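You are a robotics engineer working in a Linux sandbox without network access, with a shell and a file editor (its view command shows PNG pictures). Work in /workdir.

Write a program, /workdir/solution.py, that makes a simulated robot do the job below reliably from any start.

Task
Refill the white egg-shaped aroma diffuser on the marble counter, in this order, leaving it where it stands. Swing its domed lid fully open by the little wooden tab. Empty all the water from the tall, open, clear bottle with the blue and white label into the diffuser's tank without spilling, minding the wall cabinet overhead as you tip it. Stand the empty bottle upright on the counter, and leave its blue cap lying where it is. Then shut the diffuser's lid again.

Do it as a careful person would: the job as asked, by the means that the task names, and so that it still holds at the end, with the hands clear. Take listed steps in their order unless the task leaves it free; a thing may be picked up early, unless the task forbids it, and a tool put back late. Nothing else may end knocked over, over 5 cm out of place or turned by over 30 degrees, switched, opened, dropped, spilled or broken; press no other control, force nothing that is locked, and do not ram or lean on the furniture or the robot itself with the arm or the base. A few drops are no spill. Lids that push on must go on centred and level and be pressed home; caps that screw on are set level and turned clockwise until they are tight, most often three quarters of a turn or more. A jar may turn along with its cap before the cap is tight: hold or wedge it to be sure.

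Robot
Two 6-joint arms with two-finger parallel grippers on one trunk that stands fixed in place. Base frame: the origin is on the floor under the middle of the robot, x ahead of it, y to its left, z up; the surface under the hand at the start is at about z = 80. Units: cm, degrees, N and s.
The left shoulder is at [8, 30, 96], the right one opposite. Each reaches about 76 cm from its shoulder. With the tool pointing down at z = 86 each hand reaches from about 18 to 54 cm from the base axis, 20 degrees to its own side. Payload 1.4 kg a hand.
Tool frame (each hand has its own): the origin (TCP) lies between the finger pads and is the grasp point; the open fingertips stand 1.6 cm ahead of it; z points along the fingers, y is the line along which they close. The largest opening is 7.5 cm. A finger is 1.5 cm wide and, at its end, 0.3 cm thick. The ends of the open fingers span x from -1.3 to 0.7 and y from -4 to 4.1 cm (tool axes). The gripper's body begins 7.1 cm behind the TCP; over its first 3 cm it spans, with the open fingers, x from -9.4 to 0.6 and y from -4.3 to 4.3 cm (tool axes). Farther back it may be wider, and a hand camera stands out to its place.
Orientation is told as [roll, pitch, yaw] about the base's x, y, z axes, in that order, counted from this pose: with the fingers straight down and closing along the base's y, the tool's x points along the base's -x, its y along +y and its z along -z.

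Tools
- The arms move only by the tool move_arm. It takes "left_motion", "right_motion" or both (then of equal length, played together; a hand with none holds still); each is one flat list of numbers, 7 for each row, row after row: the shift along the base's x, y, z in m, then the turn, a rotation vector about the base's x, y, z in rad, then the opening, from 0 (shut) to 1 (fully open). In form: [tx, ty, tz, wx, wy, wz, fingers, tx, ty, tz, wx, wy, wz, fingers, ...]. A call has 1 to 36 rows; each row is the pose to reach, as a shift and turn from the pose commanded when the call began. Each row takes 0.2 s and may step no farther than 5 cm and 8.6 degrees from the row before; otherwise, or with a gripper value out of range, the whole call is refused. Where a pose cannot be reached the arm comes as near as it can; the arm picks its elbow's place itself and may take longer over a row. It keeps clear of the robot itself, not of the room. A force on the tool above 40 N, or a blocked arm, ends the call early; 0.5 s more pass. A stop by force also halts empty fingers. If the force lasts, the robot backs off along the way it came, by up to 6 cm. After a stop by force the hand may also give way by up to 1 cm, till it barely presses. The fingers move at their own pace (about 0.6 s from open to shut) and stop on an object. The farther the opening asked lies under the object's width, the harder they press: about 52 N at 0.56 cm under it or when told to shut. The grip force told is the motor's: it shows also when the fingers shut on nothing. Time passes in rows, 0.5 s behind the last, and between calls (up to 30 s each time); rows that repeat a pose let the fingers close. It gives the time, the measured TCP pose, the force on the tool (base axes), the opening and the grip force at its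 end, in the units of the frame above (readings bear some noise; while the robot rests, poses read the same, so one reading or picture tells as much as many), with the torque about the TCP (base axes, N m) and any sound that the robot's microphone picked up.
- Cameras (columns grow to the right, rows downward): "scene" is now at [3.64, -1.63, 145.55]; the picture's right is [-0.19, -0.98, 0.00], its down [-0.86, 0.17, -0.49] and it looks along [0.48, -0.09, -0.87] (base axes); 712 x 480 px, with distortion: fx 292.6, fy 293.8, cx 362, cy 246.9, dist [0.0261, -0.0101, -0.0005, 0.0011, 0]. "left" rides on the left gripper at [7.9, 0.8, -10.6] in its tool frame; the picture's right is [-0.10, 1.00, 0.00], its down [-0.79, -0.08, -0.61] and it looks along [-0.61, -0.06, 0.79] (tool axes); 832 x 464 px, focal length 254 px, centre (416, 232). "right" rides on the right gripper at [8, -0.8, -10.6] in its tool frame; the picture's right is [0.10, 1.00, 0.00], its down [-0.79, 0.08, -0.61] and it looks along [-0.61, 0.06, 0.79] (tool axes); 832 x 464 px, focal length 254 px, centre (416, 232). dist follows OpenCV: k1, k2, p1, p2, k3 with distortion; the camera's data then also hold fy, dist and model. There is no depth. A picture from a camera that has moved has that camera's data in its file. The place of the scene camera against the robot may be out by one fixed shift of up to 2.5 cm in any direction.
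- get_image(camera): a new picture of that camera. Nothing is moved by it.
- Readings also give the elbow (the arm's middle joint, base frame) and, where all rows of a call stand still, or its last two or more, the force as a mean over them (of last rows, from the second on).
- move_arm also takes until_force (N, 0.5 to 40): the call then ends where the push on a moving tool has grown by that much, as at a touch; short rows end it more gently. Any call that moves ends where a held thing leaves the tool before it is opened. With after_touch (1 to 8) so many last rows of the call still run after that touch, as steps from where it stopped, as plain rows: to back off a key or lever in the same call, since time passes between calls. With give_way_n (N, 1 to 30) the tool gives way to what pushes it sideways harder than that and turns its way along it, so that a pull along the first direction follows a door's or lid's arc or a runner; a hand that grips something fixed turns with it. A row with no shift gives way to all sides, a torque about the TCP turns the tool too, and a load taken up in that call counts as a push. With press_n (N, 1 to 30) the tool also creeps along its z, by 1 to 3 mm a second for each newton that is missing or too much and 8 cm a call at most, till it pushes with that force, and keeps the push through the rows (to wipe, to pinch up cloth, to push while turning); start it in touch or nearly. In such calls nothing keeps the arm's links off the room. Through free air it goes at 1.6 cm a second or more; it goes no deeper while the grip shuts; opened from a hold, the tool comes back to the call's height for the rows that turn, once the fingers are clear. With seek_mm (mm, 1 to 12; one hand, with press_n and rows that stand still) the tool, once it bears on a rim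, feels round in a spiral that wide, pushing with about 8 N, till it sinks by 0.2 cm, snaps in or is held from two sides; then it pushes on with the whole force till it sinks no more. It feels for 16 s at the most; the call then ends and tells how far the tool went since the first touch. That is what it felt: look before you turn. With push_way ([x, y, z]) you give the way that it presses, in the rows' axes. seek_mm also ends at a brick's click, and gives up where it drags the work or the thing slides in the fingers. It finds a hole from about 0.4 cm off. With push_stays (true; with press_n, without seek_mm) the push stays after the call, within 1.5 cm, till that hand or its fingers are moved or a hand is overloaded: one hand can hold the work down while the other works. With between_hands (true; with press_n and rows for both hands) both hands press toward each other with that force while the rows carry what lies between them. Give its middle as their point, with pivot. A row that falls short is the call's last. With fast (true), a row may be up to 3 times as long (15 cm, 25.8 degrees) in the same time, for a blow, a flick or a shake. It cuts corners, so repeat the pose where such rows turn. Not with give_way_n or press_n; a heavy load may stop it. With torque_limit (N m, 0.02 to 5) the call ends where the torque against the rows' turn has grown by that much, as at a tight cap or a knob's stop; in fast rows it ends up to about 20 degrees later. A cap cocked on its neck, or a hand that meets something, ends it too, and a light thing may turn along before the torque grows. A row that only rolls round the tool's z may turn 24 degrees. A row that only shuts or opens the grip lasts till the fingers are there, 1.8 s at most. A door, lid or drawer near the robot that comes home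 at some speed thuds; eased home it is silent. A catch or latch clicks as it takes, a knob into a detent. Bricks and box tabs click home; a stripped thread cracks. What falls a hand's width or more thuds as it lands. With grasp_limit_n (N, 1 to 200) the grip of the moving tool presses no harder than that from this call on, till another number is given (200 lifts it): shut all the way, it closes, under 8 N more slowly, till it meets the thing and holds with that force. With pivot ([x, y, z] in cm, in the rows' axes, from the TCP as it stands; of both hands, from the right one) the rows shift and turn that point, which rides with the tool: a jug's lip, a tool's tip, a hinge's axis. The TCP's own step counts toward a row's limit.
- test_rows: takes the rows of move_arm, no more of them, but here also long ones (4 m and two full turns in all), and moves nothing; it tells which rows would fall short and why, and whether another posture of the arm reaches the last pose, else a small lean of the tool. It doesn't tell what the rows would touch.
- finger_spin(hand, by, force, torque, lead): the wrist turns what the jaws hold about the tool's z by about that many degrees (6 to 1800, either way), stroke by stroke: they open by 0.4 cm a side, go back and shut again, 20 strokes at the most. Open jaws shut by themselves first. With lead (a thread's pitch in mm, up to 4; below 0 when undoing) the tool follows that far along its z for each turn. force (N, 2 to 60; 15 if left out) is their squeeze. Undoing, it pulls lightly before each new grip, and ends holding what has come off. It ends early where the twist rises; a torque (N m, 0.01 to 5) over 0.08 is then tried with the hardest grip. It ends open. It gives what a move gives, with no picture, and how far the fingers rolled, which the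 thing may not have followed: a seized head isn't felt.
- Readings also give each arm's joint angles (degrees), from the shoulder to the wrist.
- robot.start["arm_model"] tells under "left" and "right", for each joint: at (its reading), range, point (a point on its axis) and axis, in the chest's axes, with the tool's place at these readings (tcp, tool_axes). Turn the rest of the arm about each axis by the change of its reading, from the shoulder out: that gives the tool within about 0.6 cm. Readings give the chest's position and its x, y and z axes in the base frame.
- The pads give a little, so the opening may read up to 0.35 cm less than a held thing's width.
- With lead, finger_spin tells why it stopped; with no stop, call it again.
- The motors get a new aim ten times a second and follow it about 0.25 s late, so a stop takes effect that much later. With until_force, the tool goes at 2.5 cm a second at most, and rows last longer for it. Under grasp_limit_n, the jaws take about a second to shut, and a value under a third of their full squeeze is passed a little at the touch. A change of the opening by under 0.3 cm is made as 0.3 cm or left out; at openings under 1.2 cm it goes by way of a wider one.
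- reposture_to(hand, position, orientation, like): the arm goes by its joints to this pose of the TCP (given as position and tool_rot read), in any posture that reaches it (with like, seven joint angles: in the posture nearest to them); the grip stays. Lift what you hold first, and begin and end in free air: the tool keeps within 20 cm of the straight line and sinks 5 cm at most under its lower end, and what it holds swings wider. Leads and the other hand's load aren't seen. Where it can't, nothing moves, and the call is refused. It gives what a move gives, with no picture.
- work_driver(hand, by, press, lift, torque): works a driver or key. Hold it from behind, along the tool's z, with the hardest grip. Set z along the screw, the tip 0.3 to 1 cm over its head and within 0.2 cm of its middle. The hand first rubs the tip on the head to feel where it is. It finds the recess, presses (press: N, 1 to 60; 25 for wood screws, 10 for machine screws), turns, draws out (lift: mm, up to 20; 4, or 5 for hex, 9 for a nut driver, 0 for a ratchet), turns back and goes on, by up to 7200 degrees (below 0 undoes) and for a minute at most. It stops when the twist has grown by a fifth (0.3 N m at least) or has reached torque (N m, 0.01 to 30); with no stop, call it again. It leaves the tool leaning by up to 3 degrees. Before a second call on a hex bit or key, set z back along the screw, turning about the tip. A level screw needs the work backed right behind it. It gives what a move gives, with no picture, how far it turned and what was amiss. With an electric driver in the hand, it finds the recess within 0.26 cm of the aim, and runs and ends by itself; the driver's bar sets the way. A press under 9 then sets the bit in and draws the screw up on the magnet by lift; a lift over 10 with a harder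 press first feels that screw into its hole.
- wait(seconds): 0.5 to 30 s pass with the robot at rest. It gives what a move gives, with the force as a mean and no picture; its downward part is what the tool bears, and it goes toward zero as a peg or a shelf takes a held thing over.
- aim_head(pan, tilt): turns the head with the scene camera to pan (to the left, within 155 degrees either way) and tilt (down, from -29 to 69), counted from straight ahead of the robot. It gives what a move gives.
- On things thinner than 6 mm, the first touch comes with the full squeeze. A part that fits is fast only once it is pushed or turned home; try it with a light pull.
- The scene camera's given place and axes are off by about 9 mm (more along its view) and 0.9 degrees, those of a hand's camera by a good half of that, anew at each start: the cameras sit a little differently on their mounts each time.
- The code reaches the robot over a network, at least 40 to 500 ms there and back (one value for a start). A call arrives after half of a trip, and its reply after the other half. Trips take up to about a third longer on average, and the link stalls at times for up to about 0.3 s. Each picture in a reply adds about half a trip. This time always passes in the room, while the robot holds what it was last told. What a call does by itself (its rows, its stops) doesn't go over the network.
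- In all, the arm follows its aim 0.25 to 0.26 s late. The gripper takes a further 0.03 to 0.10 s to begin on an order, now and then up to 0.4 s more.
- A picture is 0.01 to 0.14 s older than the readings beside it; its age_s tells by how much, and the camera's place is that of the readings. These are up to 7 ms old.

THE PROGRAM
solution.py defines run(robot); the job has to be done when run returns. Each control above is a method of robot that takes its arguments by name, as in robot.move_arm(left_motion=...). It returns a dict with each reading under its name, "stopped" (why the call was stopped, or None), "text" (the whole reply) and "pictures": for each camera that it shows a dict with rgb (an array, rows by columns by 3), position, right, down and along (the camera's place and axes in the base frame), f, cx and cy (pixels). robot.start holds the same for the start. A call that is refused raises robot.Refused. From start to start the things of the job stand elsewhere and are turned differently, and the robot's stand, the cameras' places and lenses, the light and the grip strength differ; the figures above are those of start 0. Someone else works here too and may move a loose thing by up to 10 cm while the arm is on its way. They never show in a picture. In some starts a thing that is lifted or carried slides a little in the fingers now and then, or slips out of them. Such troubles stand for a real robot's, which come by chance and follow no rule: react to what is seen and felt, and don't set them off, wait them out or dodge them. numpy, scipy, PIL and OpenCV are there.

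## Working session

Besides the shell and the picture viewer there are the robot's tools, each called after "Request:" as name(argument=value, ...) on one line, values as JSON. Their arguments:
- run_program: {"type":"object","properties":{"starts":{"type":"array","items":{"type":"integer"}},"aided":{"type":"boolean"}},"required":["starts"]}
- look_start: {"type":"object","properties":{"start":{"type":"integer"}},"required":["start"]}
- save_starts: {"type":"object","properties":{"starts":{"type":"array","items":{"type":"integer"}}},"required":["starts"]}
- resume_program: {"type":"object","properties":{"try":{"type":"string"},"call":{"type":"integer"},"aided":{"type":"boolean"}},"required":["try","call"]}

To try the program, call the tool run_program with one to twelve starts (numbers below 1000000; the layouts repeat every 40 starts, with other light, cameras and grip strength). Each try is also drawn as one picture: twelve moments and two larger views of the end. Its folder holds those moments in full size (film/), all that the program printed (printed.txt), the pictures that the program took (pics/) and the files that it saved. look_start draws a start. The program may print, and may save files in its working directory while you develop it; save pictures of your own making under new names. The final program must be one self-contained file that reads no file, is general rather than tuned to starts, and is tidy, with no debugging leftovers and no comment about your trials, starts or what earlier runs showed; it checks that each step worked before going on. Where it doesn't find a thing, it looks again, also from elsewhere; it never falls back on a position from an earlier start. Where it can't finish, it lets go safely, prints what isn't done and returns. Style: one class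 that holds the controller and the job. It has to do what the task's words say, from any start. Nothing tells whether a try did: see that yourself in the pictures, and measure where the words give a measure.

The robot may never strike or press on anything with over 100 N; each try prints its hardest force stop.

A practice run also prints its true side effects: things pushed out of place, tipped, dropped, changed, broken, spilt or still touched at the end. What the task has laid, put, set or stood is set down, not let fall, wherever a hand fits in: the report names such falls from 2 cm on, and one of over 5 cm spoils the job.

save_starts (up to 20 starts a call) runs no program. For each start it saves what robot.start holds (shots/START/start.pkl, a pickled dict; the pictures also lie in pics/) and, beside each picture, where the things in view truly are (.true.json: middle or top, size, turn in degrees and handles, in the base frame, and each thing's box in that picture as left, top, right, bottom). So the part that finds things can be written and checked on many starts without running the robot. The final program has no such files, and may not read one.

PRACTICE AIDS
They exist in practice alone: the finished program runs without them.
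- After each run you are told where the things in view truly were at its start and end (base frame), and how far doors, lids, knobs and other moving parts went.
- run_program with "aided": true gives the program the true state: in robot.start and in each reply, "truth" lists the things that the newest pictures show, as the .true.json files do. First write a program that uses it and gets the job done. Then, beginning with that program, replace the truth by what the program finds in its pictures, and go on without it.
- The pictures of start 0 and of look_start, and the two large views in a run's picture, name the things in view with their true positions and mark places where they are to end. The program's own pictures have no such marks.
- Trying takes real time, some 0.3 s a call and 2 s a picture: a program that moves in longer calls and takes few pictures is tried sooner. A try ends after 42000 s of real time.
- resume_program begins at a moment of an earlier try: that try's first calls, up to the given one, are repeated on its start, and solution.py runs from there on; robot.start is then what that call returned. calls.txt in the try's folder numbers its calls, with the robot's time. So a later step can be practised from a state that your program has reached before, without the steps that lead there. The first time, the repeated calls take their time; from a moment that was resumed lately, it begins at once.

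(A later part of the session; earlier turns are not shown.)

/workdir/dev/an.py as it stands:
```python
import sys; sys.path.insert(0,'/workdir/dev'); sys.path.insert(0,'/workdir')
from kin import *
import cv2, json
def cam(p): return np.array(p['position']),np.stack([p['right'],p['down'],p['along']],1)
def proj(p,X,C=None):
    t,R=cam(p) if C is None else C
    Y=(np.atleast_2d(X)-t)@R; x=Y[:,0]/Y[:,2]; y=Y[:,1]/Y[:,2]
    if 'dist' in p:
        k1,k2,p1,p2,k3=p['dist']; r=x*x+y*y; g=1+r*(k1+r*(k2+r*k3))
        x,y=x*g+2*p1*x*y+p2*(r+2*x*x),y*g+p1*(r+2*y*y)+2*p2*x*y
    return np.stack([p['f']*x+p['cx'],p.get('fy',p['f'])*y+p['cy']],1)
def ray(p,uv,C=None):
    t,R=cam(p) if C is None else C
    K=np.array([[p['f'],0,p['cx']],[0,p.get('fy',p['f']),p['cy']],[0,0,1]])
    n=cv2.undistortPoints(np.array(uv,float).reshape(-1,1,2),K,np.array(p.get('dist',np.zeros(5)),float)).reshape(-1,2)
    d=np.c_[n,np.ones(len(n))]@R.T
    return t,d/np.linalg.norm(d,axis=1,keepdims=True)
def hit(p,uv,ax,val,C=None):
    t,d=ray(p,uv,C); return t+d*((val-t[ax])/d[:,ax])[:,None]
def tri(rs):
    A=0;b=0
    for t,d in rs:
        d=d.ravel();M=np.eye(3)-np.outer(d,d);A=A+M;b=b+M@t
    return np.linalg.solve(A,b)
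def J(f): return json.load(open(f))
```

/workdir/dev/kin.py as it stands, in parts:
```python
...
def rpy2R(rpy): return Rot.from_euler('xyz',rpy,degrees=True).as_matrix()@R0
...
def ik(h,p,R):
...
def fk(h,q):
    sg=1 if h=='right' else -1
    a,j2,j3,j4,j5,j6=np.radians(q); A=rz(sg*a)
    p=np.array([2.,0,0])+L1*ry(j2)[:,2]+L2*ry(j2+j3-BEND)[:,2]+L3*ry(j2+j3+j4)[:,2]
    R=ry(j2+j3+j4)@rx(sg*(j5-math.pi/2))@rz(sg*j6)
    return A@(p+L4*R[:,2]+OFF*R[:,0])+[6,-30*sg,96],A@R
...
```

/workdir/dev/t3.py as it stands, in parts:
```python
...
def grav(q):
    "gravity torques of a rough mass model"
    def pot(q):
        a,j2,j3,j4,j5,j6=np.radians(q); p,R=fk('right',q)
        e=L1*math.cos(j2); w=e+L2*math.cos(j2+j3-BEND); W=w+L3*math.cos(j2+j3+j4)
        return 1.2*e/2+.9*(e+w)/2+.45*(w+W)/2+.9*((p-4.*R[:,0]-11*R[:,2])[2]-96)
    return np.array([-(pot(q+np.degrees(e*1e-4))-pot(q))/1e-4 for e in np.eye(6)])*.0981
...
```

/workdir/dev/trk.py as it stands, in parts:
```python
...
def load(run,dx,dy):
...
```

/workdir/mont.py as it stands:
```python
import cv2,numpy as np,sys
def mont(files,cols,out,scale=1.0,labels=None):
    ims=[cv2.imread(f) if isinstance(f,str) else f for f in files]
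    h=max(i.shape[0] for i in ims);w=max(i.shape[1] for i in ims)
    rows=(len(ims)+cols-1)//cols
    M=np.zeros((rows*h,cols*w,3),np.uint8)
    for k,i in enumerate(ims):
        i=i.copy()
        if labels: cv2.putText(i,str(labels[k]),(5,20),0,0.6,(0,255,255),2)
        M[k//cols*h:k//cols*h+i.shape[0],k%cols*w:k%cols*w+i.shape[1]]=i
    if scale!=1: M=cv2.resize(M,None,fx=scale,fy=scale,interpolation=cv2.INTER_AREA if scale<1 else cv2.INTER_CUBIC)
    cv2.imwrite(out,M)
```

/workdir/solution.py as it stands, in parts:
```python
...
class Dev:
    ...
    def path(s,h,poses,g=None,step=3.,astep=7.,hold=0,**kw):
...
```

```bash
cd /workdir
cat > dev/t7.py <<'E'
from trk import *
np.set_printoptions(precision=2,suppress=True,linewidth=170)
s,data=pickle.load(open('dev/cal.pkl','rb'))
exec(open('dev/t3.py').read().split("s,data=")[1].split('\n',1)[1].split('for run')[0])
MT={'2':[-0.32,-0.19,0.39,-0.08,0.5,-0.02],'26':[0.17,0.22,-0.05,-0.18,0.03,0.18],'30':[0.28,0.7,-0.05,-0.01,0.19,-0.4]}
for run in sorted(set(d[0] for d in data)):
    D=[d for d in data if d[0]==run]; mt=np.array(MT[run.split('start')[1]]); pre=[]
    for _,q,qc,C0,C,cov in D:
        p0,Ra=fk('right',q); tc=Ra.T@(C0[0]-p0)+mt[:3]; Rc=Rot.from_rotvec(np.radians(mt[3:])).as_matrix()@Ra.T@C0[1]
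        Rt=C[1]@Rc.T; pt=C[0]-Rt@tc; pre.append((q,grav(q),pt,Rt,p0,Ra,tc))
    if run.endswith('t2'):
        for q,g,pt,Rt,p0,Ra,tc in pre[::2]: print(q,pt-p0,np.degrees(Rot.from_matrix(Rt@Ra.T).as_rotvec()),np.degrees(Rot.from_matrix(Ra.T@Rt).as_rotvec()))
    def res(x,mode):
        out=[]
        for q,g,pt,Rt,p0,Ra,tc in pre:
            dq=x[:6].copy()
            if 'f' in mode: dq+=x[12:18]*g/[1,5,5,1,1,1]
            p,R=fk('right',q+dq)
            if 'b' in mode: p=p+x[6:9]
            if 't' in mode: p=p+R@x[9:12]
            if 'r' in mode: Q=Rot.from_rotvec(np.radians(x[18:21])).as_matrix(); p=Q@(p-[6,-30,96])+[6,-30,96]; R=Q@R
            if 's' in mode: p=p0+(p-p0)*x[21]
            out.append(np.r_[p+R@tc-pt-Rt@tc,np.degrees(Rot.from_matrix(R@Rt.T).as_rotvec())])
        return np.array(out)
    for mode in ('','b','t','bt','bf','br','bs','btfr'):
        x=least_squares(lambda x:np.r_[(res(x,mode)/[.15,.15,.15,.3,.3,.3]).ravel(),x[:6]/3,x[6:12]/2,x[12:]/2],np.zeros(22),loss='soft_l1').x
        r=res(x,mode); print(run[-3:],mode,'off',x[:6],'b',x[6:9],'t',x[9:12],'f',x[13:17],'r',x[18:],'mad',np.median(np.abs(r),0)*1.5)
E
python3 dev/t7.py
```

```text
[ 16.5 -10.6  96.   68.7  95.4  -7. ] [-0.11 -0.43 -0.32] [-2.99  2.94  0.35] [ 1.24  3.72 -1.54]
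[ 48.  -12.7 104.1  60.7 142.1 -32.8] [ 0.58 -0.49  0.03] [-4.7   1.68 -0.11] [ 0.25  2.8  -4.12]
[ 51.8  15.3  67.7  78.8 119.7 -21.2] [ 0.43 -0.66 -0.33] [-4.94  0.74  0.56] [ 0.9   3.69 -3.28]
[ 28.    7.1  83.3  53.9  94.7 -61.2] [ 0.01 -0.37 -0.74] [-4.09  2.28 -0.04] [-2.33  3.66 -1.76]
[ 14.1  -8.2  92.6  77.7  78.1 -96. ] [-0.14 -0.25 -0.44] [-3.19  2.42  0.5 ] [-3.52  1.87 -0.57]
[  2.1   5.7  89.4  42.2  59.1 -98.2] [ 0.12 -0.1  -1.04] [-2.57  2.95 -0.94] [-3.43  1.98  0.72]
[ -0.8  30.5  48.9  70.9  55.5 -84.8] [ 0.02  0.59 -0.9 ] [-1.96  2.81  0.89] [-3.16  1.59  0.12]
[ 11.    6.3  81.4  67.2  68.2 -59.7] [-0.16 -0.18 -0.58] [-3.2   2.7   0.13] [-1.83  3.76  0.07]
[-17.1   8.5  80.1  61.7  51.3 -62.7] [-0.07  0.34 -0.66] [-1.02  3.47 -0.11] [-1.77  2.93  1.19]
[-19.3 -44.4 131.5  35.6  59.2 -48.6] [ 0.25  0.26 -1.25] [-0.61  3.35 -0.55] [-1.43  3.09  0.56]
[ 28.6  -6.8 103.4  25.2  89.8 -99.8] [ 0.34 -0.12 -1.36] [-3.79  2.12 -0.48] [-3.91  0.97 -1.7 ]
rt2  off [ 0.43  2.28 -1.77  3.03  2.11 -1.03] b [0. 0. 0.] t [0. 0. 0.] f [0. 0. 0. 0.] r [0. 0. 0. 0.] mad [0.2  0.4  0.42 0.39 0.21 0.39]
rt2 b off [ 0.25 -0.02  1.05  2.56  2.09 -1.12] b [0.99 0.51 0.29] t [0. 0. 0.] f [0. 0. 0. 0.] r [0. 0. 0. 0.] mad [0.14 0.14 0.17 0.36 0.22 0.28]
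rt2 t off [ 0.18  1.56 -2.04  4.05  2.07 -1.17] b [ 0.  0. -0.] t [-0.29 -0.14  0.63] f [0. 0. 0. 0.] r [0. 0. 0. 0.] mad [0.11 0.26 0.38 0.35 0.18 0.26]
rt2 bt off [ 0.23 -0.06  0.99  2.66  2.08 -1.14] b [0.99 0.42 0.24] t [-0.13  0.    0.02] f [0. 0. 0. 0.] r [0. 0. 0. 0.] mad [0.12 0.14 0.12 0.35 0.21 0.28]
rt2 bf off [ 0.25 -0.05  0.63  2.6   2.1  -1.12] b [1.   0.52 0.27] t [ 0. -0. -0.] f [0.03 0.36 0.05 0.36] r [0. 0. 0. 0.] mad [0.15 0.14 0.14 0.38 0.2  0.26]
rt2 br off [ 0.21  0.15  0.91  2.73  1.5  -0.66] b [1.13 0.17 0.22] t [ 0. -0.  0.] f [ 0.  0. -0. -0.] r [-0.69 -0.43  0.09  0.  ] mad [0.1  0.11 0.07 0.26 0.19 0.23]
rt2 bs off [ 0.22 -0.19  0.59  3.22  2.09 -1.15] b [ 1.15  0.52 -0.1 ] t [0. 0. 0.] f [0. 0. 0. 0.] r [0.   0.   0.   0.84] mad [0.15 0.13 0.17 0.33 0.24 0.27]
rt2 btfr off [ 0.2   0.26  0.55  2.75  1.5  -0.67] b [1.15 0.17 0.17] t [-0.04 -0.04  0.08] f [0.06 0.33 0.22 0.92] r [-0.58 -0.74  0.09  0.  ] mad [0.09 0.11 0.06 0.18 0.24 0.27]
t26  off [-0.71  0.87 -0.61  1.83 -0.57  3.55] b [0. 0. 0.] t [0. 0. 0.] f [0. 0. 0. 0.] r [0. 0. 0. 0.] mad [0.15 0.14 0.27 0.56 0.4  0.24]
t26 b off [-0.27  0.26  1.25  0.49 -0.28  3.92] b [ 0.23 -0.22  0.59] t [0. 0. 0.] f [0. 0. 0. 0.] r [0. 0. 0. 0.] mad [0.12 0.17 0.18 0.72 0.3  0.25]
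t26 t off [-0.58  1.12 -0.77  1.7  -0.48  3.68] b [ 0. -0. -0.] t [ 0.15 -0.04 -0.13] f [0. 0. 0. 0.] r [0. 0. 0. 0.] mad [0.1  0.13 0.29 0.55 0.38 0.24]
t26 bt off [-0.23  0.08  0.94  0.97 -0.24  3.92] b [ 0.54 -0.1   0.33] t [ 0.22  0.03 -0.21] f [0. 0. 0. 0.] r [0. 0. 0. 0.] mad [0.12 0.11 0.11 0.73 0.28 0.24]
t26 bf off [-0.29  0.46 -0.86  0.92 -0.25  3.91] b [ 0.17 -0.22  0.56] t [-0. -0.  0.] f [-0.03  1.84 -0.49 -0.78] r [0. 0. 0. 0.] mad [0.14 0.17 0.15 0.6  0.26 0.26]
t26 br off [-0.13  1.53  1.28  0.87 -0.45  4.23] b [ 0.54 -0.35  0.36] t [0. 0. 0.] f [ 0. -0.  0. -0.] r [ 0.09 -1.82 -0.06  0.  ] mad [0.09 0.14 0.09 0.14 0.11 0.22]
t26 bs off [-0.25  0.37  1.31  0.3  -0.26  3.9 ] b [ 0.19 -0.2   0.73] t [0. 0. 0.] f [0. 0. 0. 0.] r [0.   0.   0.   1.15] mad [0.13 0.17 0.16 0.73 0.29 0.24]
t26 btfr off [-0.13  1.21  0.5   1.16 -0.49  4.19] b [ 0.76 -0.25  0.21] t [ 0.16  0.03 -0.08] f [0.26 0.59 0.14 0.82] r [ 0.13 -1.95 -0.06  0.  ] mad [0.1  0.09 0.03 0.18 0.09 0.21]
t30  off [-0.67 -1.86  0.92 -0.75 -1.68  1.68] b [0. 0. 0.] t [0. 0. 0.] f [0. 0. 0. 0.] r [0. 0. 0. 0.] mad [0.37 0.59 0.21 0.39 0.26 0.14]
t30 b off [-0.82  0.03 -0.   -1.78 -1.85  1.58] b [-1.07 -0.17  0.24] t [0. 0. 0.] f [0. 0. 0. 0.] r [0. 0. 0. 0.] mad [0.12 0.06 0.09 0.33 0.27 0.13]
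t30 t off [-0.5  -0.95  0.84 -1.6  -1.62  1.78] b [-0. -0.  0.] t [ 0.26  0.01 -0.68] f [0. 0. 0. 0.] r [0. 0. 0. 0.] mad [0.15 0.16 0.24 0.4  0.27 0.15]
t30 bt off [-0.77 -0.05 -0.46 -1.25 -1.82  1.61] b [-0.77 -0.04 -0.11] t [ 0.1  -0.06 -0.29] f [0. 0. 0. 0.] r [0. 0. 0. 0.] mad [0.09 0.08 0.06 0.34 0.26 0.14]
t30 bf off [-0.83 -0.19 -1.37 -1.71 -1.85  1.55] b [-1.03 -0.16  0.22] t [ 0. -0.  0.] f [ 0.18  1.29  0.04 -0.19] r [0. 0. 0. 0.] mad [0.11 0.07 0.12 0.33 0.2  0.15]
t30 br off [-0.56  0.49 -0.12 -1.5  -1.99  1.76] b [-0.93 -0.27  0.14] t [-0. -0. -0.] f [-0.  0. -0. -0.] r [-0.07 -0.69 -0.25  0.  ] mad [0.11 0.05 0.06 0.12 0.16 0.14]
t30 bs off [-0.79 -0.01 -0.13 -1.6  -1.83  1.58] b [-0.98 -0.18  0.13] t [0. 0. 0.] f [0. 0. 0. 0.] r [0.  0.  0.  1.1] mad [0.1  0.06 0.08 0.32 0.29 0.14]
t30 btfr off [-0.56  0.05 -0.36 -1.52 -2.01  1.78] b [-0.65 -0.16 -0.  ] t [ 0.08 -0.03 -0.16] f [0.28 0.26 0.37 0.57] r [-0.09 -0.82 -0.25  0.  ] mad [0.07 0.06 0.05 0.05 0.05 0.13]
```

```bash
cd /workdir
cat > dev/t8.py <<'E'
from trk import *
np.set_printoptions(precision=2,suppress=True,linewidth=170)
exec(open('dev/t3.py').read().split("s,data=")[1].split('\n',1)[1].split('for run')[0])
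for run in ('004_start2','004_start26','004_start30'):
    L=pickle.load(open(f'runs/{run}/log.pkl','rb')); rows=[]; prev=None
    for tag,rep,cmd in L:
        if tag!='move': continue
        q=ik('right',np.array(rep['right_position']),rpy2R(rep['right_tool_rot'])); qc=ik('right',*cmd['right'])
        if prev is not None and not rep['stopped'] and qc is not None: rows.append((q-qc,qc-prev,grav(q),np.array(rep['right_position'])-cmd['right'][0]))
        prev=qc
    E,Dq,G,Ep=map(np.array,zip(*rows)); print(run)
    for j in range(6):
        A=np.c_[np.ones(len(E)),G[:,j],np.tanh(Dq[:,j]/1.)]; c=np.linalg.lstsq(A,E[:,j],rcond=1e-3)[0]; print('  j',j+1,'const,grav,fric',c,'rms',np.std(E[:,j]-A@c).round(3),'mean',E[:,j].mean().round(2))
    print('  cart',Ep.mean(0),Ep.std(0))
E
python3 dev/t8.py
```

```text
004_start2
  j 1 const,grav,fric [ 0.01  0.   -0.2 ] rms 0.095 mean 0.05
  j 2 const,grav,fric [-0.21  0.03 -0.55] rms 0.221 mean 0.0
  j 3 const,grav,fric [-0.91  0.2  -0.38] rms 0.375 mean 0.08
  j 4 const,grav,fric [-0.14  0.15 -0.3 ] rms 0.273 mean 0.06
  j 5 const,grav,fric [-0.05  0.03 -0.4 ] rms 0.105 mean 0.02
  j 6 const,grav,fric [-0.04  3.68 -0.28] rms 0.194 mean 0.05
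  cart [-0.04  0.03 -0.06] [0.21 0.11 0.18]
004_start26
  j 1 const,grav,fric [-0.24  0.   -0.38] rms 0.551 mean -0.2
  j 2 const,grav,fric [ 0.39 -0.08 -0.36] rms 0.266 mean 0.04
  j 3 const,grav,fric [-1.25  0.3  -0.47] rms 0.418 mean 0.35
  j 4 const,grav,fric [ 1.35 -2.33 -0.4 ] rms 0.884 mean -0.5
  j 5 const,grav,fric [-0.31  1.63 -0.13] rms 0.745 mean -0.2
  j 6 const,grav,fric [-0.19 -7.58 -0.32] rms 0.467 mean -0.23
  cart [ 0.1  -0.06 -0.11] [0.33 0.14 0.2 ]
004_start30
  j 1 const,grav,fric [ 0.05  0.   -0.22] rms 0.138 mean 0.02
  j 2 const,grav,fric [ 0.06 -0.03 -0.41] rms 0.259 mean -0.07
  j 3 const,grav,fric [ 2.52 -0.44 -0.56] rms 0.37 mean 0.18
  j 4 const,grav,fric [-0.39  0.38 -0.4 ] rms 0.332 mean 0.01
  j 5 const,grav,fric [ 0.06  0.16 -0.38] rms 0.199 mean 0.08
  j 6 const,grav,fric [ 0.04 -0.4  -0.29] rms 0.143 mean 0.02
  cart [-0.04 -0.03 -0.07] [0.19 0.13 0.25]
```

```bash
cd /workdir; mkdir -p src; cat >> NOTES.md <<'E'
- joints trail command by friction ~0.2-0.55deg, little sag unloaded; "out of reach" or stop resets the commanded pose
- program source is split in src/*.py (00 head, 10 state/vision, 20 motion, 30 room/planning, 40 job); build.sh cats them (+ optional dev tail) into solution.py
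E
cat > src/00_head.py <<'E'
"""Refill the aroma diffuser: open its lid, empty the bottle into it, stand the bottle up, shut the lid.

Lengths are in cm and angles in radians. One Kalman filter holds where the things are and how far
the arms and cameras are from their readings; it is fed by fitting outlines to the pictures. Every
motion is planned with the arm's own kinematics against a model of the room.
"""
import math
from types import SimpleNamespace

import cv2
import numpy as np
from scipy.ndimage import map_coordinates
from scipy.spatial.transform import Rotation

DEG = math.pi / 180
UP = np.array([0.0, 0.0, 1.0])
HANDS = ("right", "left")
SIDE = {"right": 1, "left": -1}

# The arm, from the shoulder out.
ARM_BASE = {hand: np.array([6.0, -30.0 * side, 96.0]) for hand, side in SIDE.items()}
SHOULDER, UPPER_ARM, FOREARM, WRIST, HAND, CRANK = 2.0, 26.4, 25.22, 7.4, 16.62, 4.4
FOREARM_BEND = 13.76 * DEG
JOINT_LOW = np.radians([-140, -84, 27, -85, 8, -115])
JOINT_HIGH = np.radians([140, 114, 168, 85, 172, 115])
JOINT_FRICTION = np.radians([0.2, 0.4, 0.4, 0.35, 0.35, 0.3])
TOOL_DOWN = np.diag([-1.0, 1.0, -1.0])
FULL_OPENING = 7.5
CAMERA_PLACE = {"right": np.array([8.02, -0.75, -10.52]), "left": np.array([7.91, 0.86, -10.63])}
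CAMERA_AXES = {hand: np.array([[0.0975 * side, 0.9952, 0.0], [-0.7871, 0.0771 * side, -0.612],
                               [-0.6091, 0.0596 * side, 0.7908]]).T for hand, side in SIDE.items()}
# A finger's outline as its own camera sees it (tool axes, y counted outward from the pad).
FINGER_OUTLINE = np.array([[-3.51, 0, -2.4], [-0.7, 0, 1.6], [0.59, 0, 1.6], [0.59, 0.26, 1.6],
                           [0.71, 0.66, -1.22], [0.74, 1.88, -4.2]])
FINGER_HULL = np.vstack([FINGER_OUTLINE, [[0.8, 2.6, -5.4], [0.8, 2.6, -6.5], [0.8, 0, -6.5], [-5, 0, -4]]])
PALM_HULL = np.array([[x, y, z] for x in (-9.2, 0.8) for y in (-4.5, 4.5) for z in (-5.4, -8.3)])

# The furniture.
COUNTER = 80.0
TILE_HEIGHT = 15.08
CABINET_HEIGHT, CABINET_DEPTH = 50.0, 25.0

# The diffuser as (radius, height) profiles; its x axis points from the hinge to the tab.
FOOT_PROFILE = np.array([[5.34, 0.0], [6.08, 1.2], [5.9, 3.6]])
BODY_PROFILE = np.array([[5.28, 3.6], [5.56, 5.5], [5.22, 8.3], [4.63, 11.0]])
DOME_PROFILE = np.array([[4.6, 11.1], [4.08, 12.6], [3.26, 14.6], [1.94, 15.6], [0.3, 16.05]])
HINGE = np.array([-4.8, 0.0, 11.1])
TAB_MIDDLE, TAB_HALF = np.array([4.94, 0.0, 11.5]), np.array([0.79, 1.11, 0.18])
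LID_OPEN = 105 * DEG

# The bottle: its profile, and the heights of its blue band, label line and neck ring.
BOTTLE_RADIUS, BOTTLE_HEIGHT, NECK_RADIUS = 3.39, 18.8, 1.51
BOTTLE_PROFILE = np.array([[3.4, 0.0], [3.4, 13.5], [1.6, 17.0], [1.5, 18.8]])
BAND_LOW, BAND_HIGH, LABEL_TOP, NECK_RING = 2.49, 4.12, 11.45, 17.31

# Kinds of outline, told along the outline's outward normal.
COOLER, WARMER, BLUE_LINE, ANY_EDGE, TILE_EDGE, BRIGHTER = range(6)


def unit(v):
    return v / (np.linalg.norm(v, axis=-1, keepdims=True) + 1e-12)


def about(axis, angle):
    """Rotation matrices about the x (0), y (1) or z (2) axis."""
    angle = np.asarray(angle, float)
    i, j = (axis + 1) % 3, (axis + 2) % 3
    m = np.zeros(angle.shape + (3, 3))
    m[..., axis, axis] = 1
    m[..., i, i] = m[..., j, j] = np.cos(angle)
    m[..., j, i] = np.sin(angle)
    m[..., i, j] = -m[..., j, i]
    return m


def turn(vector):
    """The rotation matrices of rotation vectors."""
    return Rotation.from_rotvec(vector).as_matrix()


def turn_vector(matrix):
    return Rotation.from_matrix(matrix).as_rotvec()


def tilted(xy):
    return turn([xy[0], xy[1], 0.0])


def rotate(matrix, vector):
    return np.einsum("...ij,...j->...i", matrix, vector)


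def tool_axes(heading, dip, roll):
    """Axes of a tool that points at a heading, dips under the level and is rolled about its fingers."""
    return about(2, heading) @ about(1, np.asarray(dip) - math.pi / 2) @ TOOL_DOWN @ about(2, roll)


def circle(radius, height, count=32):
    a = np.arange(count) * 2 * math.pi / count
    return np.column_stack([radius * np.cos(a), radius * np.sin(a), np.full(count, height)])


def revolve(profile):
    return np.vstack([circle(r, z) for r, z in profile])


def profile_distance(profile, points):
    """Signed distance, a little short at the edges, from the convex solid that a profile sweeps out."""
    r, z = np.hypot(points[..., 0], points[..., 1]), points[..., 2]
    side = -np.inf
    for (r0, z0), (r1, z1) in zip(profile[:-1], profile[1:]):
        side = np.maximum(side, ((r - r0) * (z1 - z0) - (z - z0) * (r1 - r0)) / math.hypot(r1 - r0, z1 - z0))
    return np.maximum(side, np.maximum(profile[0, 1] - z, z - profile[-1, 1]))


def box_distance(middle, half, points):
    d = np.abs(points - middle) - half
    return np.linalg.norm(np.maximum(d, 0), axis=-1) + np.minimum(d.max(-1), 0)


def forward(hand, q):
    """The joints' places and the tool's pose for joint angles q (any leading shape)."""
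    side, q = SIDE[hand], np.asarray(q, float)
    swing = about(2, side * q[..., 0])
    pitch = q[..., 1] + q[..., 2] + q[..., 3]
    shoulder = ARM_BASE[hand] + SHOULDER * swing[..., 0]
    elbow = shoulder + UPPER_ARM * (swing @ about(1, q[..., 1]))[..., 2]
    wrist = elbow + FOREARM * (swing @ about(1, q[..., 1] + q[..., 2] - FOREARM_BEND))[..., 2]
    link = swing @ about(1, pitch)
    knuckle = wrist + WRIST * link[..., 2]
    axes = link @ about(0, side * (q[..., 4] - math.pi / 2)) @ about(2, side * q[..., 5])
    tcp = knuckle + HAND * axes[..., 2] + CRANK * axes[..., 0]
    return SimpleNamespace(shoulder=shoulder, elbow=elbow, wrist=wrist, knuckle=knuckle,
                           motor=-link[..., 0], tcp=tcp, axes=axes)


def inverse(hand, tcp, axes):
    """Joint angles for tool poses; a pose out of reach gets an elbow angle below its range."""
    side = SIDE[hand]
    w = tcp - HAND * axes[..., 2] - CRANK * axes[..., 0] - ARM_BASE[hand]
    swing = np.arctan2(w[..., 1], w[..., 0])
    local = about(2, -swing) @ axes
    z, x = local[..., 2], local[..., 0]
    pitch = np.arctan2(z[..., 0], z[..., 2]) % (2 * math.pi)
    u = np.hypot(w[..., 0], w[..., 1]) - SHOULDER - WRIST * np.sin(pitch)
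    v = w[..., 2] - WRIST * np.cos(pitch)
    c = (u * u + v * v - UPPER_ARM ** 2 - FOREARM ** 2) / (2 * UPPER_ARM * FOREARM)
    bend = np.arccos(np.clip(c, -1, 1))
    lift = np.arctan2(u, v) - np.arctan2(FOREARM * np.sin(bend), UPPER_ARM + FOREARM * np.cos(bend))
    elbow = bend + FOREARM_BEND - np.maximum(c - 1, 0)
    x0 = np.stack([np.cos(pitch), np.zeros_like(pitch), -np.sin(pitch)], -1)
    roll = np.arctan2((x * np.cross(z, x0)).sum(-1), (x * x0).sum(-1))
    return np.stack([side * swing, lift, elbow, pitch - lift - elbow,
                     math.pi / 2 - side * np.arcsin(np.clip(z[..., 1], -1, 1)), side * roll], -1)


def joint_room(q):
    """How far the joint nearest to an end of its range is from it."""
    return np.minimum(q - JOINT_LOW, JOINT_HIGH - q).min(-1)


class Unfinished(Exception):
    """A step that could not be done."""


class DiffuserRefill:
    """The controller and the job."""

    def __init__(self, robot):
        self.robot = robot
        self.random = np.random.default_rng(0)
        self.joints, self.width, self.force = {}, {}, {}
        self.read(robot.start)
        self.command = {hand: self.joints[hand].copy() for hand in HANDS}
        self.sag = {hand: np.zeros(6) for hand in HANDS}
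        self.opening = {hand: self.width[hand] for hand in HANDS}
        self.pictured_at = {hand: self.joints[hand].copy() for hand in HANDS}
        self.holder = None
        self.grip_axes = np.eye(3)
        self.clutter = []
        self.start_filter()

E
cat > src/10_vision.py <<'E'
    # ------------------------------------------------------------------ what is known

    def start_filter(self):
        """Lay out the state with the spread of each entry."""
        spreads = {"head": [1.6] * 3 + [0.6 * DEG] * 3, "wall": [5.0], "lid": [0.1 * DEG],
                   "diffuser": [3, 3, 0.1, 0.8 * DEG, 0.8 * DEG, 0.3], "bottle": [3, 3, 0.03, 0.003, 0.003]}
        for hand in HANDS:
            spreads[hand + " joints"] = np.radians([0.7, 1, 1, 2.5, 2, 2.5])
            spreads[hand + " base"] = [1.3] * 3 + [0.7 * DEG] * 2
            spreads[hand + " rest"] = [0.12] * 3 + [0.2 * DEG] * 3
            spreads[hand + " mount"] = [0.4] * 3 + [0.3 * DEG] * 3
        ends = np.cumsum([len(s) for s in spreads.values()])
        self.part = {name: slice(end - len(s), end) for (name, s), end in zip(spreads.items(), ends)}
        self.spread = np.concatenate(list(spreads.values()))
        self.state = np.zeros(len(self.spread))
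        self.cov = np.diag(self.spread ** 2)
        for hand in HANDS:
            # However the joints are off, the fingertips stay within millimetres of their reading.
            slope = self.slopes(lambda x: self.tool(hand, x)[0], self.entries(self.arm_parts(hand)))
            gain = self.cov @ slope.T @ np.linalg.inv(slope @ self.cov @ slope.T + 0.5 ** 2 * np.eye(3))
            self.cov -= gain @ slope @ self.cov

    @staticmethod
    def arm_parts(hand):
        return [hand + " joints", hand + " base", hand + " rest"]

    def entries(self, names):
        return np.concatenate([np.arange(len(self.state))[self.part[name]] for name in names])

    def get(self, name, x=None):
        return (self.state if x is None else x)[self.part[name]]

    def reset(self, name, value, spread):
        """Forget a part of the state and start it anew."""
        part = self.part[name]
        self.state[part] = value
        self.cov[part, :] = self.cov[:, part] = 0
        self.cov[part, part] = np.diag(np.square(spread, dtype=float))

    def loosen(self, name, spread):
        """Allow for a part of the state having changed."""
        self.cov[self.part[name], self.part[name]] += np.diag(np.square(spread, dtype=float))

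    def slopes(self, function, entries, x=None):
        x = self.state if x is None else x
        here = function(x)
        slope = np.zeros((len(here), len(x)))
        for k in entries:
            nudged = x.copy()
            nudged[k] += 1e-4
            slope[:, k] = (function(nudged) - here) * 1e4
        return slope

    def arm(self, hand, q, x=None):
        """Where the arm truly is at the joint readings q."""
        base, rest = self.get(hand + " base", x), self.get(hand + " rest", x)
        arm, lean = forward(hand, q + self.get(hand + " joints", x)), tilted(base[3:])
        for name in ("shoulder", "elbow", "wrist", "knuckle", "tcp"):
            setattr(arm, name, (getattr(arm, name) - ARM_BASE[hand]) @ lean.T + ARM_BASE[hand] + base[:3] + rest[:3])
        arm.axes = turn(rest[3:]) @ lean @ arm.axes
        return arm

    def tool(self, hand, x=None):
        arm = self.arm(hand, self.joints[hand], x)
        return arm.tcp, arm.axes

    def solve(self, hand, tcp, axes):
        """The joint readings at which the tool truly has these poses."""
        base, rest = self.get(hand + " base"), self.get(hand + " rest")
        lean = tilted(base[3:])
        tcp = (tcp - ARM_BASE[hand] - base[:3] - rest[:3]) @ lean + ARM_BASE[hand]
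        return inverse(hand, tcp, (turn(rest[3:]) @ lean).T @ axes) - self.get(hand + " joints")

    def diffuser(self, x=None):
        d = self.get("diffuser", x)
        return d[:3] + COUNTER * UP, tilted(d[3:5]) @ about(2, d[5])

    def lid(self, x=None, angle=None):
        """The frame in which the lid's shape is that of the shut lid."""
        origin, axes = self.diffuser(x)
        swung = axes @ about(1, -(self.get("lid", x)[0] if angle is None else np.asarray(angle)))
        return origin + axes @ HINGE - swung @ HINGE, swung

    def bottle_in_hand(self, x=None):
        b = self.get("bottle", x)
        return b[:3], self.grip_axes @ tilted(b[3:])

    def bottle(self, x=None):
        """The middle of the bottle's foot, and its axes."""
        if self.holder is None:
            b = self.get("bottle", x)
            return b[:3] + COUNTER * UP, tilted(b[3:])
        tcp, axes = self.tool(self.holder, x)
        foot, held = self.bottle_in_hand(x)
        return tcp + axes @ foot, axes @ held

    # ------------------------------------------------------------------ pictures

    def view(self, camera, picture=None):
        """A new picture, as channels in which light and colour cast are mere offsets."""
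        picture = picture or self.robot.get_image(camera=camera)["pictures"][camera]
        rgb = cv2.GaussianBlur(np.asarray(picture["rgb"], np.float32), (0, 0), 0.7)
        logs = np.log(rgb + 12)
        return SimpleNamespace(
            camera=camera, picture=picture, grey=rgb.mean(2), light=np.log(rgb.mean(2) + 12),
            warmth=logs[..., 0] - logs[..., 2], green=logs[..., 1] - logs[..., 0])

    def camera_pose(self, view, x=None):
        if view.camera == "scene":
            p, error = view.picture, self.get("head", x)
            return p["position"] + error[:3], np.column_stack([p["right"], p["down"], p["along"]]) @ turn(error[3:])
        tcp, axes = self.tool(view.camera, x)
        error = self.get(view.camera + " mount", x)
        return tcp + axes @ (CAMERA_PLACE[view.camera] + error[:3]), axes @ turn(error[3:]) @ CAMERA_AXES[view.camera]

    @staticmethod
    def project(view, pose, points):
        p = view.picture
        local = (points - pose[0]) @ pose[1]
        depth = np.maximum(local[..., 2], 0.5)
        x, y = local[..., 0] / depth, local[..., 1] / depth
        if "dist" in p:
            k1, k2, p1, p2, k3 = p["dist"]
            rr = np.minimum(x * x + y * y, 3.0)
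            gain = 1 + rr * (k1 + rr * (k2 + rr * k3))
            x, y = (x * gain + 2 * p1 * x * y + p2 * (rr + 2 * x * x), y * gain + p1 * (rr + 2 * y * y) + 2 * p2 * x * y)
        return np.stack([p["f"] * x + p["cx"], p.get("fy", p["f"]) * y + p["cy"]], -1)

    @staticmethod
    def sample(channel, pixels):
        return map_coordinates(channel, [pixels[..., 1], pixels[..., 0]], order=1, mode="nearest")

    @staticmethod
    def in_picture(view, pixels, border=3):
        rows, columns = view.grey.shape
        return ((pixels >= border) & (pixels < [columns - border, rows - border])).all(-1)

    @staticmethod
    def depth_inside(corners, pixels):
        """How far pixels lie inside the convex hull of some corners."""
        hull = cv2.convexHull(np.clip(corners, -5000, 5000).astype(np.float32))[:, 0].astype(float)
        along = unit(np.roll(hull, -1, 0) - hull)
        offset = pixels[:, None] - hull
        return (along[:, 0] * offset[..., 1] - along[:, 1] * offset[..., 0]).min(1)

    def frames(self, view, x=None):
        """The pose of each thing that has outlines."""
        frames = {"diffuser": self.diffuser(x), "lid": self.lid(x), "bottle": self.bottle(x),
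                  "wall": (np.array([self.get("wall", x)[0], 0, COUNTER]), np.eye(3))}
        if view.camera != "scene":
            frames["fingers"] = self.tool(view.camera, x)
        return frames

    def silhouette(self, view, pose, frame, corners, spacing):
        """Points and directions, in a thing's own frame, round the outline of a convex part of it."""
        world = corners @ frame[1].T + frame[0]
        if ((world - pose[0]) @ pose[1][:, 2]).min() < 1:
            return np.zeros((0, 3)), np.zeros((0, 3))
        pixels = self.project(view, pose, world).astype(np.float32)
        first = cv2.convexHull(pixels, returnPoints=False).ravel()
        second = np.roll(first, -1)
        lengths = np.linalg.norm(pixels[second] - pixels[first], axis=1)
        reach = np.r_[0, np.cumsum(lengths)]
        count = int(np.clip(reach[-1] / spacing, 8, 110))
        at = (np.arange(count) + 0.5) * reach[-1] / count
        k = np.searchsorted(reach, at) - 1
        step = corners[second[k]] - corners[first[k]]
        return corners[first[k]] + step * ((at - reach[k]) / lengths[k])[:, None], unit(step)

    def outlines(self, view, things, x=None):
        """The outline points that the picture should show of these things."""
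        pose, frames, found = self.camera_pose(view, x), self.frames(view, x), []

        def pixels_of(frame, points):
            return self.project(view, pose, points @ frames[frame][1].T + frames[frame][0])

        def add(name, frame, points, directions, kind, keep=True):
            keep = np.broadcast_to(keep, len(points))
            found.append((np.full(keep.sum(), name), np.full(keep.sum(), frame), points[keep], directions[keep],
                          np.broadcast_to(kind, len(points))[keep]))

        if "diffuser" in things:
            foot, body, dome = revolve(FOOT_PROFILE), revolve(BODY_PROFILE), revolve(DOME_PROFILE)
            tab = TAB_MIDDLE + TAB_HALF * np.array([[i, j, k] for i in (-1, 1) for j in (-1, 1) for k in (-1, 1)])
            hulls = {"foot": pixels_of("diffuser", foot), "body": pixels_of("diffuser", body),
                     "dome": pixels_of("lid", dome), "tab": pixels_of("lid", tab)}
            points, directions = self.silhouette(view, pose, frames["diffuser"], foot, 5)
            add("foot", "diffuser", points, directions, COOLER,
                self.depth_inside(hulls["body"], pixels_of("diffuser", points)) < -3)
            for name, other, frame, corners in (("body", "dome", "diffuser", body), ("dome", "body", "lid", dome)):
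                points, directions = self.silhouette(view, pose, frames[frame], corners, 5)
                pixels = pixels_of(frame, points)
                on_wood = self.depth_inside(hulls["foot"], pixels)
                add(name, frame, points, directions, np.where(on_wood > 0, WARMER, ANY_EDGE),
                    (np.abs(on_wood) > 2) & (self.depth_inside(hulls[other], pixels) < -1)
                    & (self.depth_inside(hulls["tab"], pixels) < -4))
            points, directions = self.silhouette(view, pose, frames["lid"], tab, 2.5)
            add("tab", "lid", points, directions, COOLER,
                self.depth_inside(hulls["foot"], pixels_of("lid", points))
                < np.maximum(self.depth_inside(hulls["body"], pixels_of("lid", points)), -2))
        if "bottle" in things:
            eye = (pose[0] - frames["bottle"][0]) @ frames["bottle"][1]
            for name, radius, height, kind in (("band", BOTTLE_RADIUS, BAND_LOW, COOLER),
                                               ("band", BOTTLE_RADIUS, BAND_HIGH, WARMER),
                                               ("line", BOTTLE_RADIUS, LABEL_TOP, BLUE_LINE),
                                               ("ring", NECK_RADIUS, NECK_RING, BLUE_LINE)):
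                points = circle(radius, height, 24 if name == "ring" else 48)
                outward = unit(points * [1, 1, 0])
                facing = (outward * unit(eye - points)).sum(1)
                seen = facing > 0.15 if name == "band" else (facing > 0.1) | (eye[2] > height + 3)
                add(name, "bottle", points, np.cross(UP, outward), kind, seen)
            label = np.vstack([circle(BOTTLE_RADIUS, BAND_LOW, 48), circle(BOTTLE_RADIUS, LABEL_TOP, 48)])
            points, directions = self.silhouette(view, pose, frames["bottle"], label, 6)
            add("label", "bottle", points, directions, ANY_EDGE, np.abs(directions[:, 2]) > 0.9)
        if "wall" in things:
            points = np.array([[0, y, TILE_HEIGHT] for y in np.arange(-40, 50, 2.5)])
            add("tiles", "wall", points, np.tile([0.0, 1, 0], (len(points), 1)), TILE_EDGE)
        if "fingers" in things and view.camera != "scene":
            at = np.r_[np.linspace(0.1, 0.9, 7), 1.5, 2.5, np.linspace(3.2, 3.85, 4), np.linspace(4.1, 4.9, 7)]
            at = at[at > 2] if self.width[view.camera] < 2.5 else at
            k = at.astype(int)
            for side in (1, -1):
                corners = (FINGER_OUTLINE + [0, self.width[view.camera] / 2, 0]) * [1, side, 1]
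                step = corners[k + 1] - corners[k]
                add("fingers", "fingers", corners[k] + step * (at - k)[:, None], side * unit(step), BRIGHTER)
        name, frame, point, direction, kind = (np.concatenate(column) for column in zip(*found))
        model = SimpleNamespace(name=name, frame=frame, point=point, direction=direction, kind=kind)
        keep = self.visible(view, pose, frames, model, x)
        return SimpleNamespace(**{key: value[keep] for key, value in vars(model).items()})

    @staticmethod
    def placed(frames, model, ahead=0.0):
        world = model.point + ahead * model.direction
        for name, (origin, axes) in frames.items():
            mine = model.frame == name
            world[mine] = world[mine] @ axes.T + origin
        return world

    def visible(self, view, pose, frames, model, x):
        """Which outline points neither a thing nor an arm hides."""
        world = self.placed(frames, model)
        pixels = self.project(view, pose, world)
        keep = ((world - pose[0]) @ pose[1][:, 2] > 2) & self.in_picture(view, pixels, -40)
        distance = np.linalg.norm(pose[0] - world, axis=1)
        sight = unit(pose[0] - world)
        steps = np.minimum(np.r_[0.4, 0.8, 1.4, np.arange(2.2, 70, 1.6)], distance[:, None])
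        ray = world[:, None] + steps[..., None] * sight[:, None]
        local = {name: (ray - origin) @ axes for name, (origin, axes) in frames.items()}
        for frame, profile in (("diffuser", BODY_PROFILE), ("diffuser", FOOT_PROFILE), ("lid", DOME_PROFILE)):
            keep &= profile_distance(profile, local[frame]).min(1) > -0.12
        keep &= (profile_distance(BOTTLE_PROFILE, local["bottle"]).min(1) > 0.2) | (model.frame == "bottle")
        for hand in HANDS:
            if hand == view.camera:
                tcp, axes = frames["fingers"]
                for corners in [PALM_HULL] + [(FINGER_HULL + [0, self.width[hand] / 2, 0]) * [1, s, 1] for s in (1, -1)]:
                    inside = self.depth_inside(self.project(view, pose, corners @ axes.T + tcp), pixels)
                    keep &= (inside < -4) | (model.frame == "fingers") | ((world - tcp) @ axes[:, 0] > 1.5)
            else:
                centres, radii = self.spheres(self.arm(hand, self.joints[hand], x), self.width[hand])
                offset = centres - world[:, None]
                along = np.clip((offset * sight[:, None]).sum(-1), 0, distance[:, None])
                miss = np.linalg.norm(offset - along[..., None] * sight[:, None], axis=-1)
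                keep &= (miss > radii).all(1) | (model.frame == "fingers")
        return keep

    def drawn(self, view, model, x, ahead=0.0):
        return self.project(view, self.camera_pose(view, x), self.placed(self.frames(view, x), model, ahead))

    def normals(self, view, model, x):
        pixels = self.drawn(view, model, x)
        along = unit(self.drawn(view, model, x, 0.02) - pixels)
        return pixels, np.column_stack([along[:, 1], -along[:, 0]])

    def find_edges(self, view, model, pixels, normals, reach):
        """For each outline point, how far along its normal its kind of edge lies, and whether there is one."""
        offsets = np.arange(-reach, reach + 0.01, 0.5)
        line = pixels[:, None] + normals[:, None] * offsets[:, None]

        def at(channel, shift):
            return self.sample(channel, line + shift * normals[:, None])

        warmer = at(view.warmth, 1.2) - at(view.warmth, -1.2)
        strength = np.choose(model.kind[:, None], [
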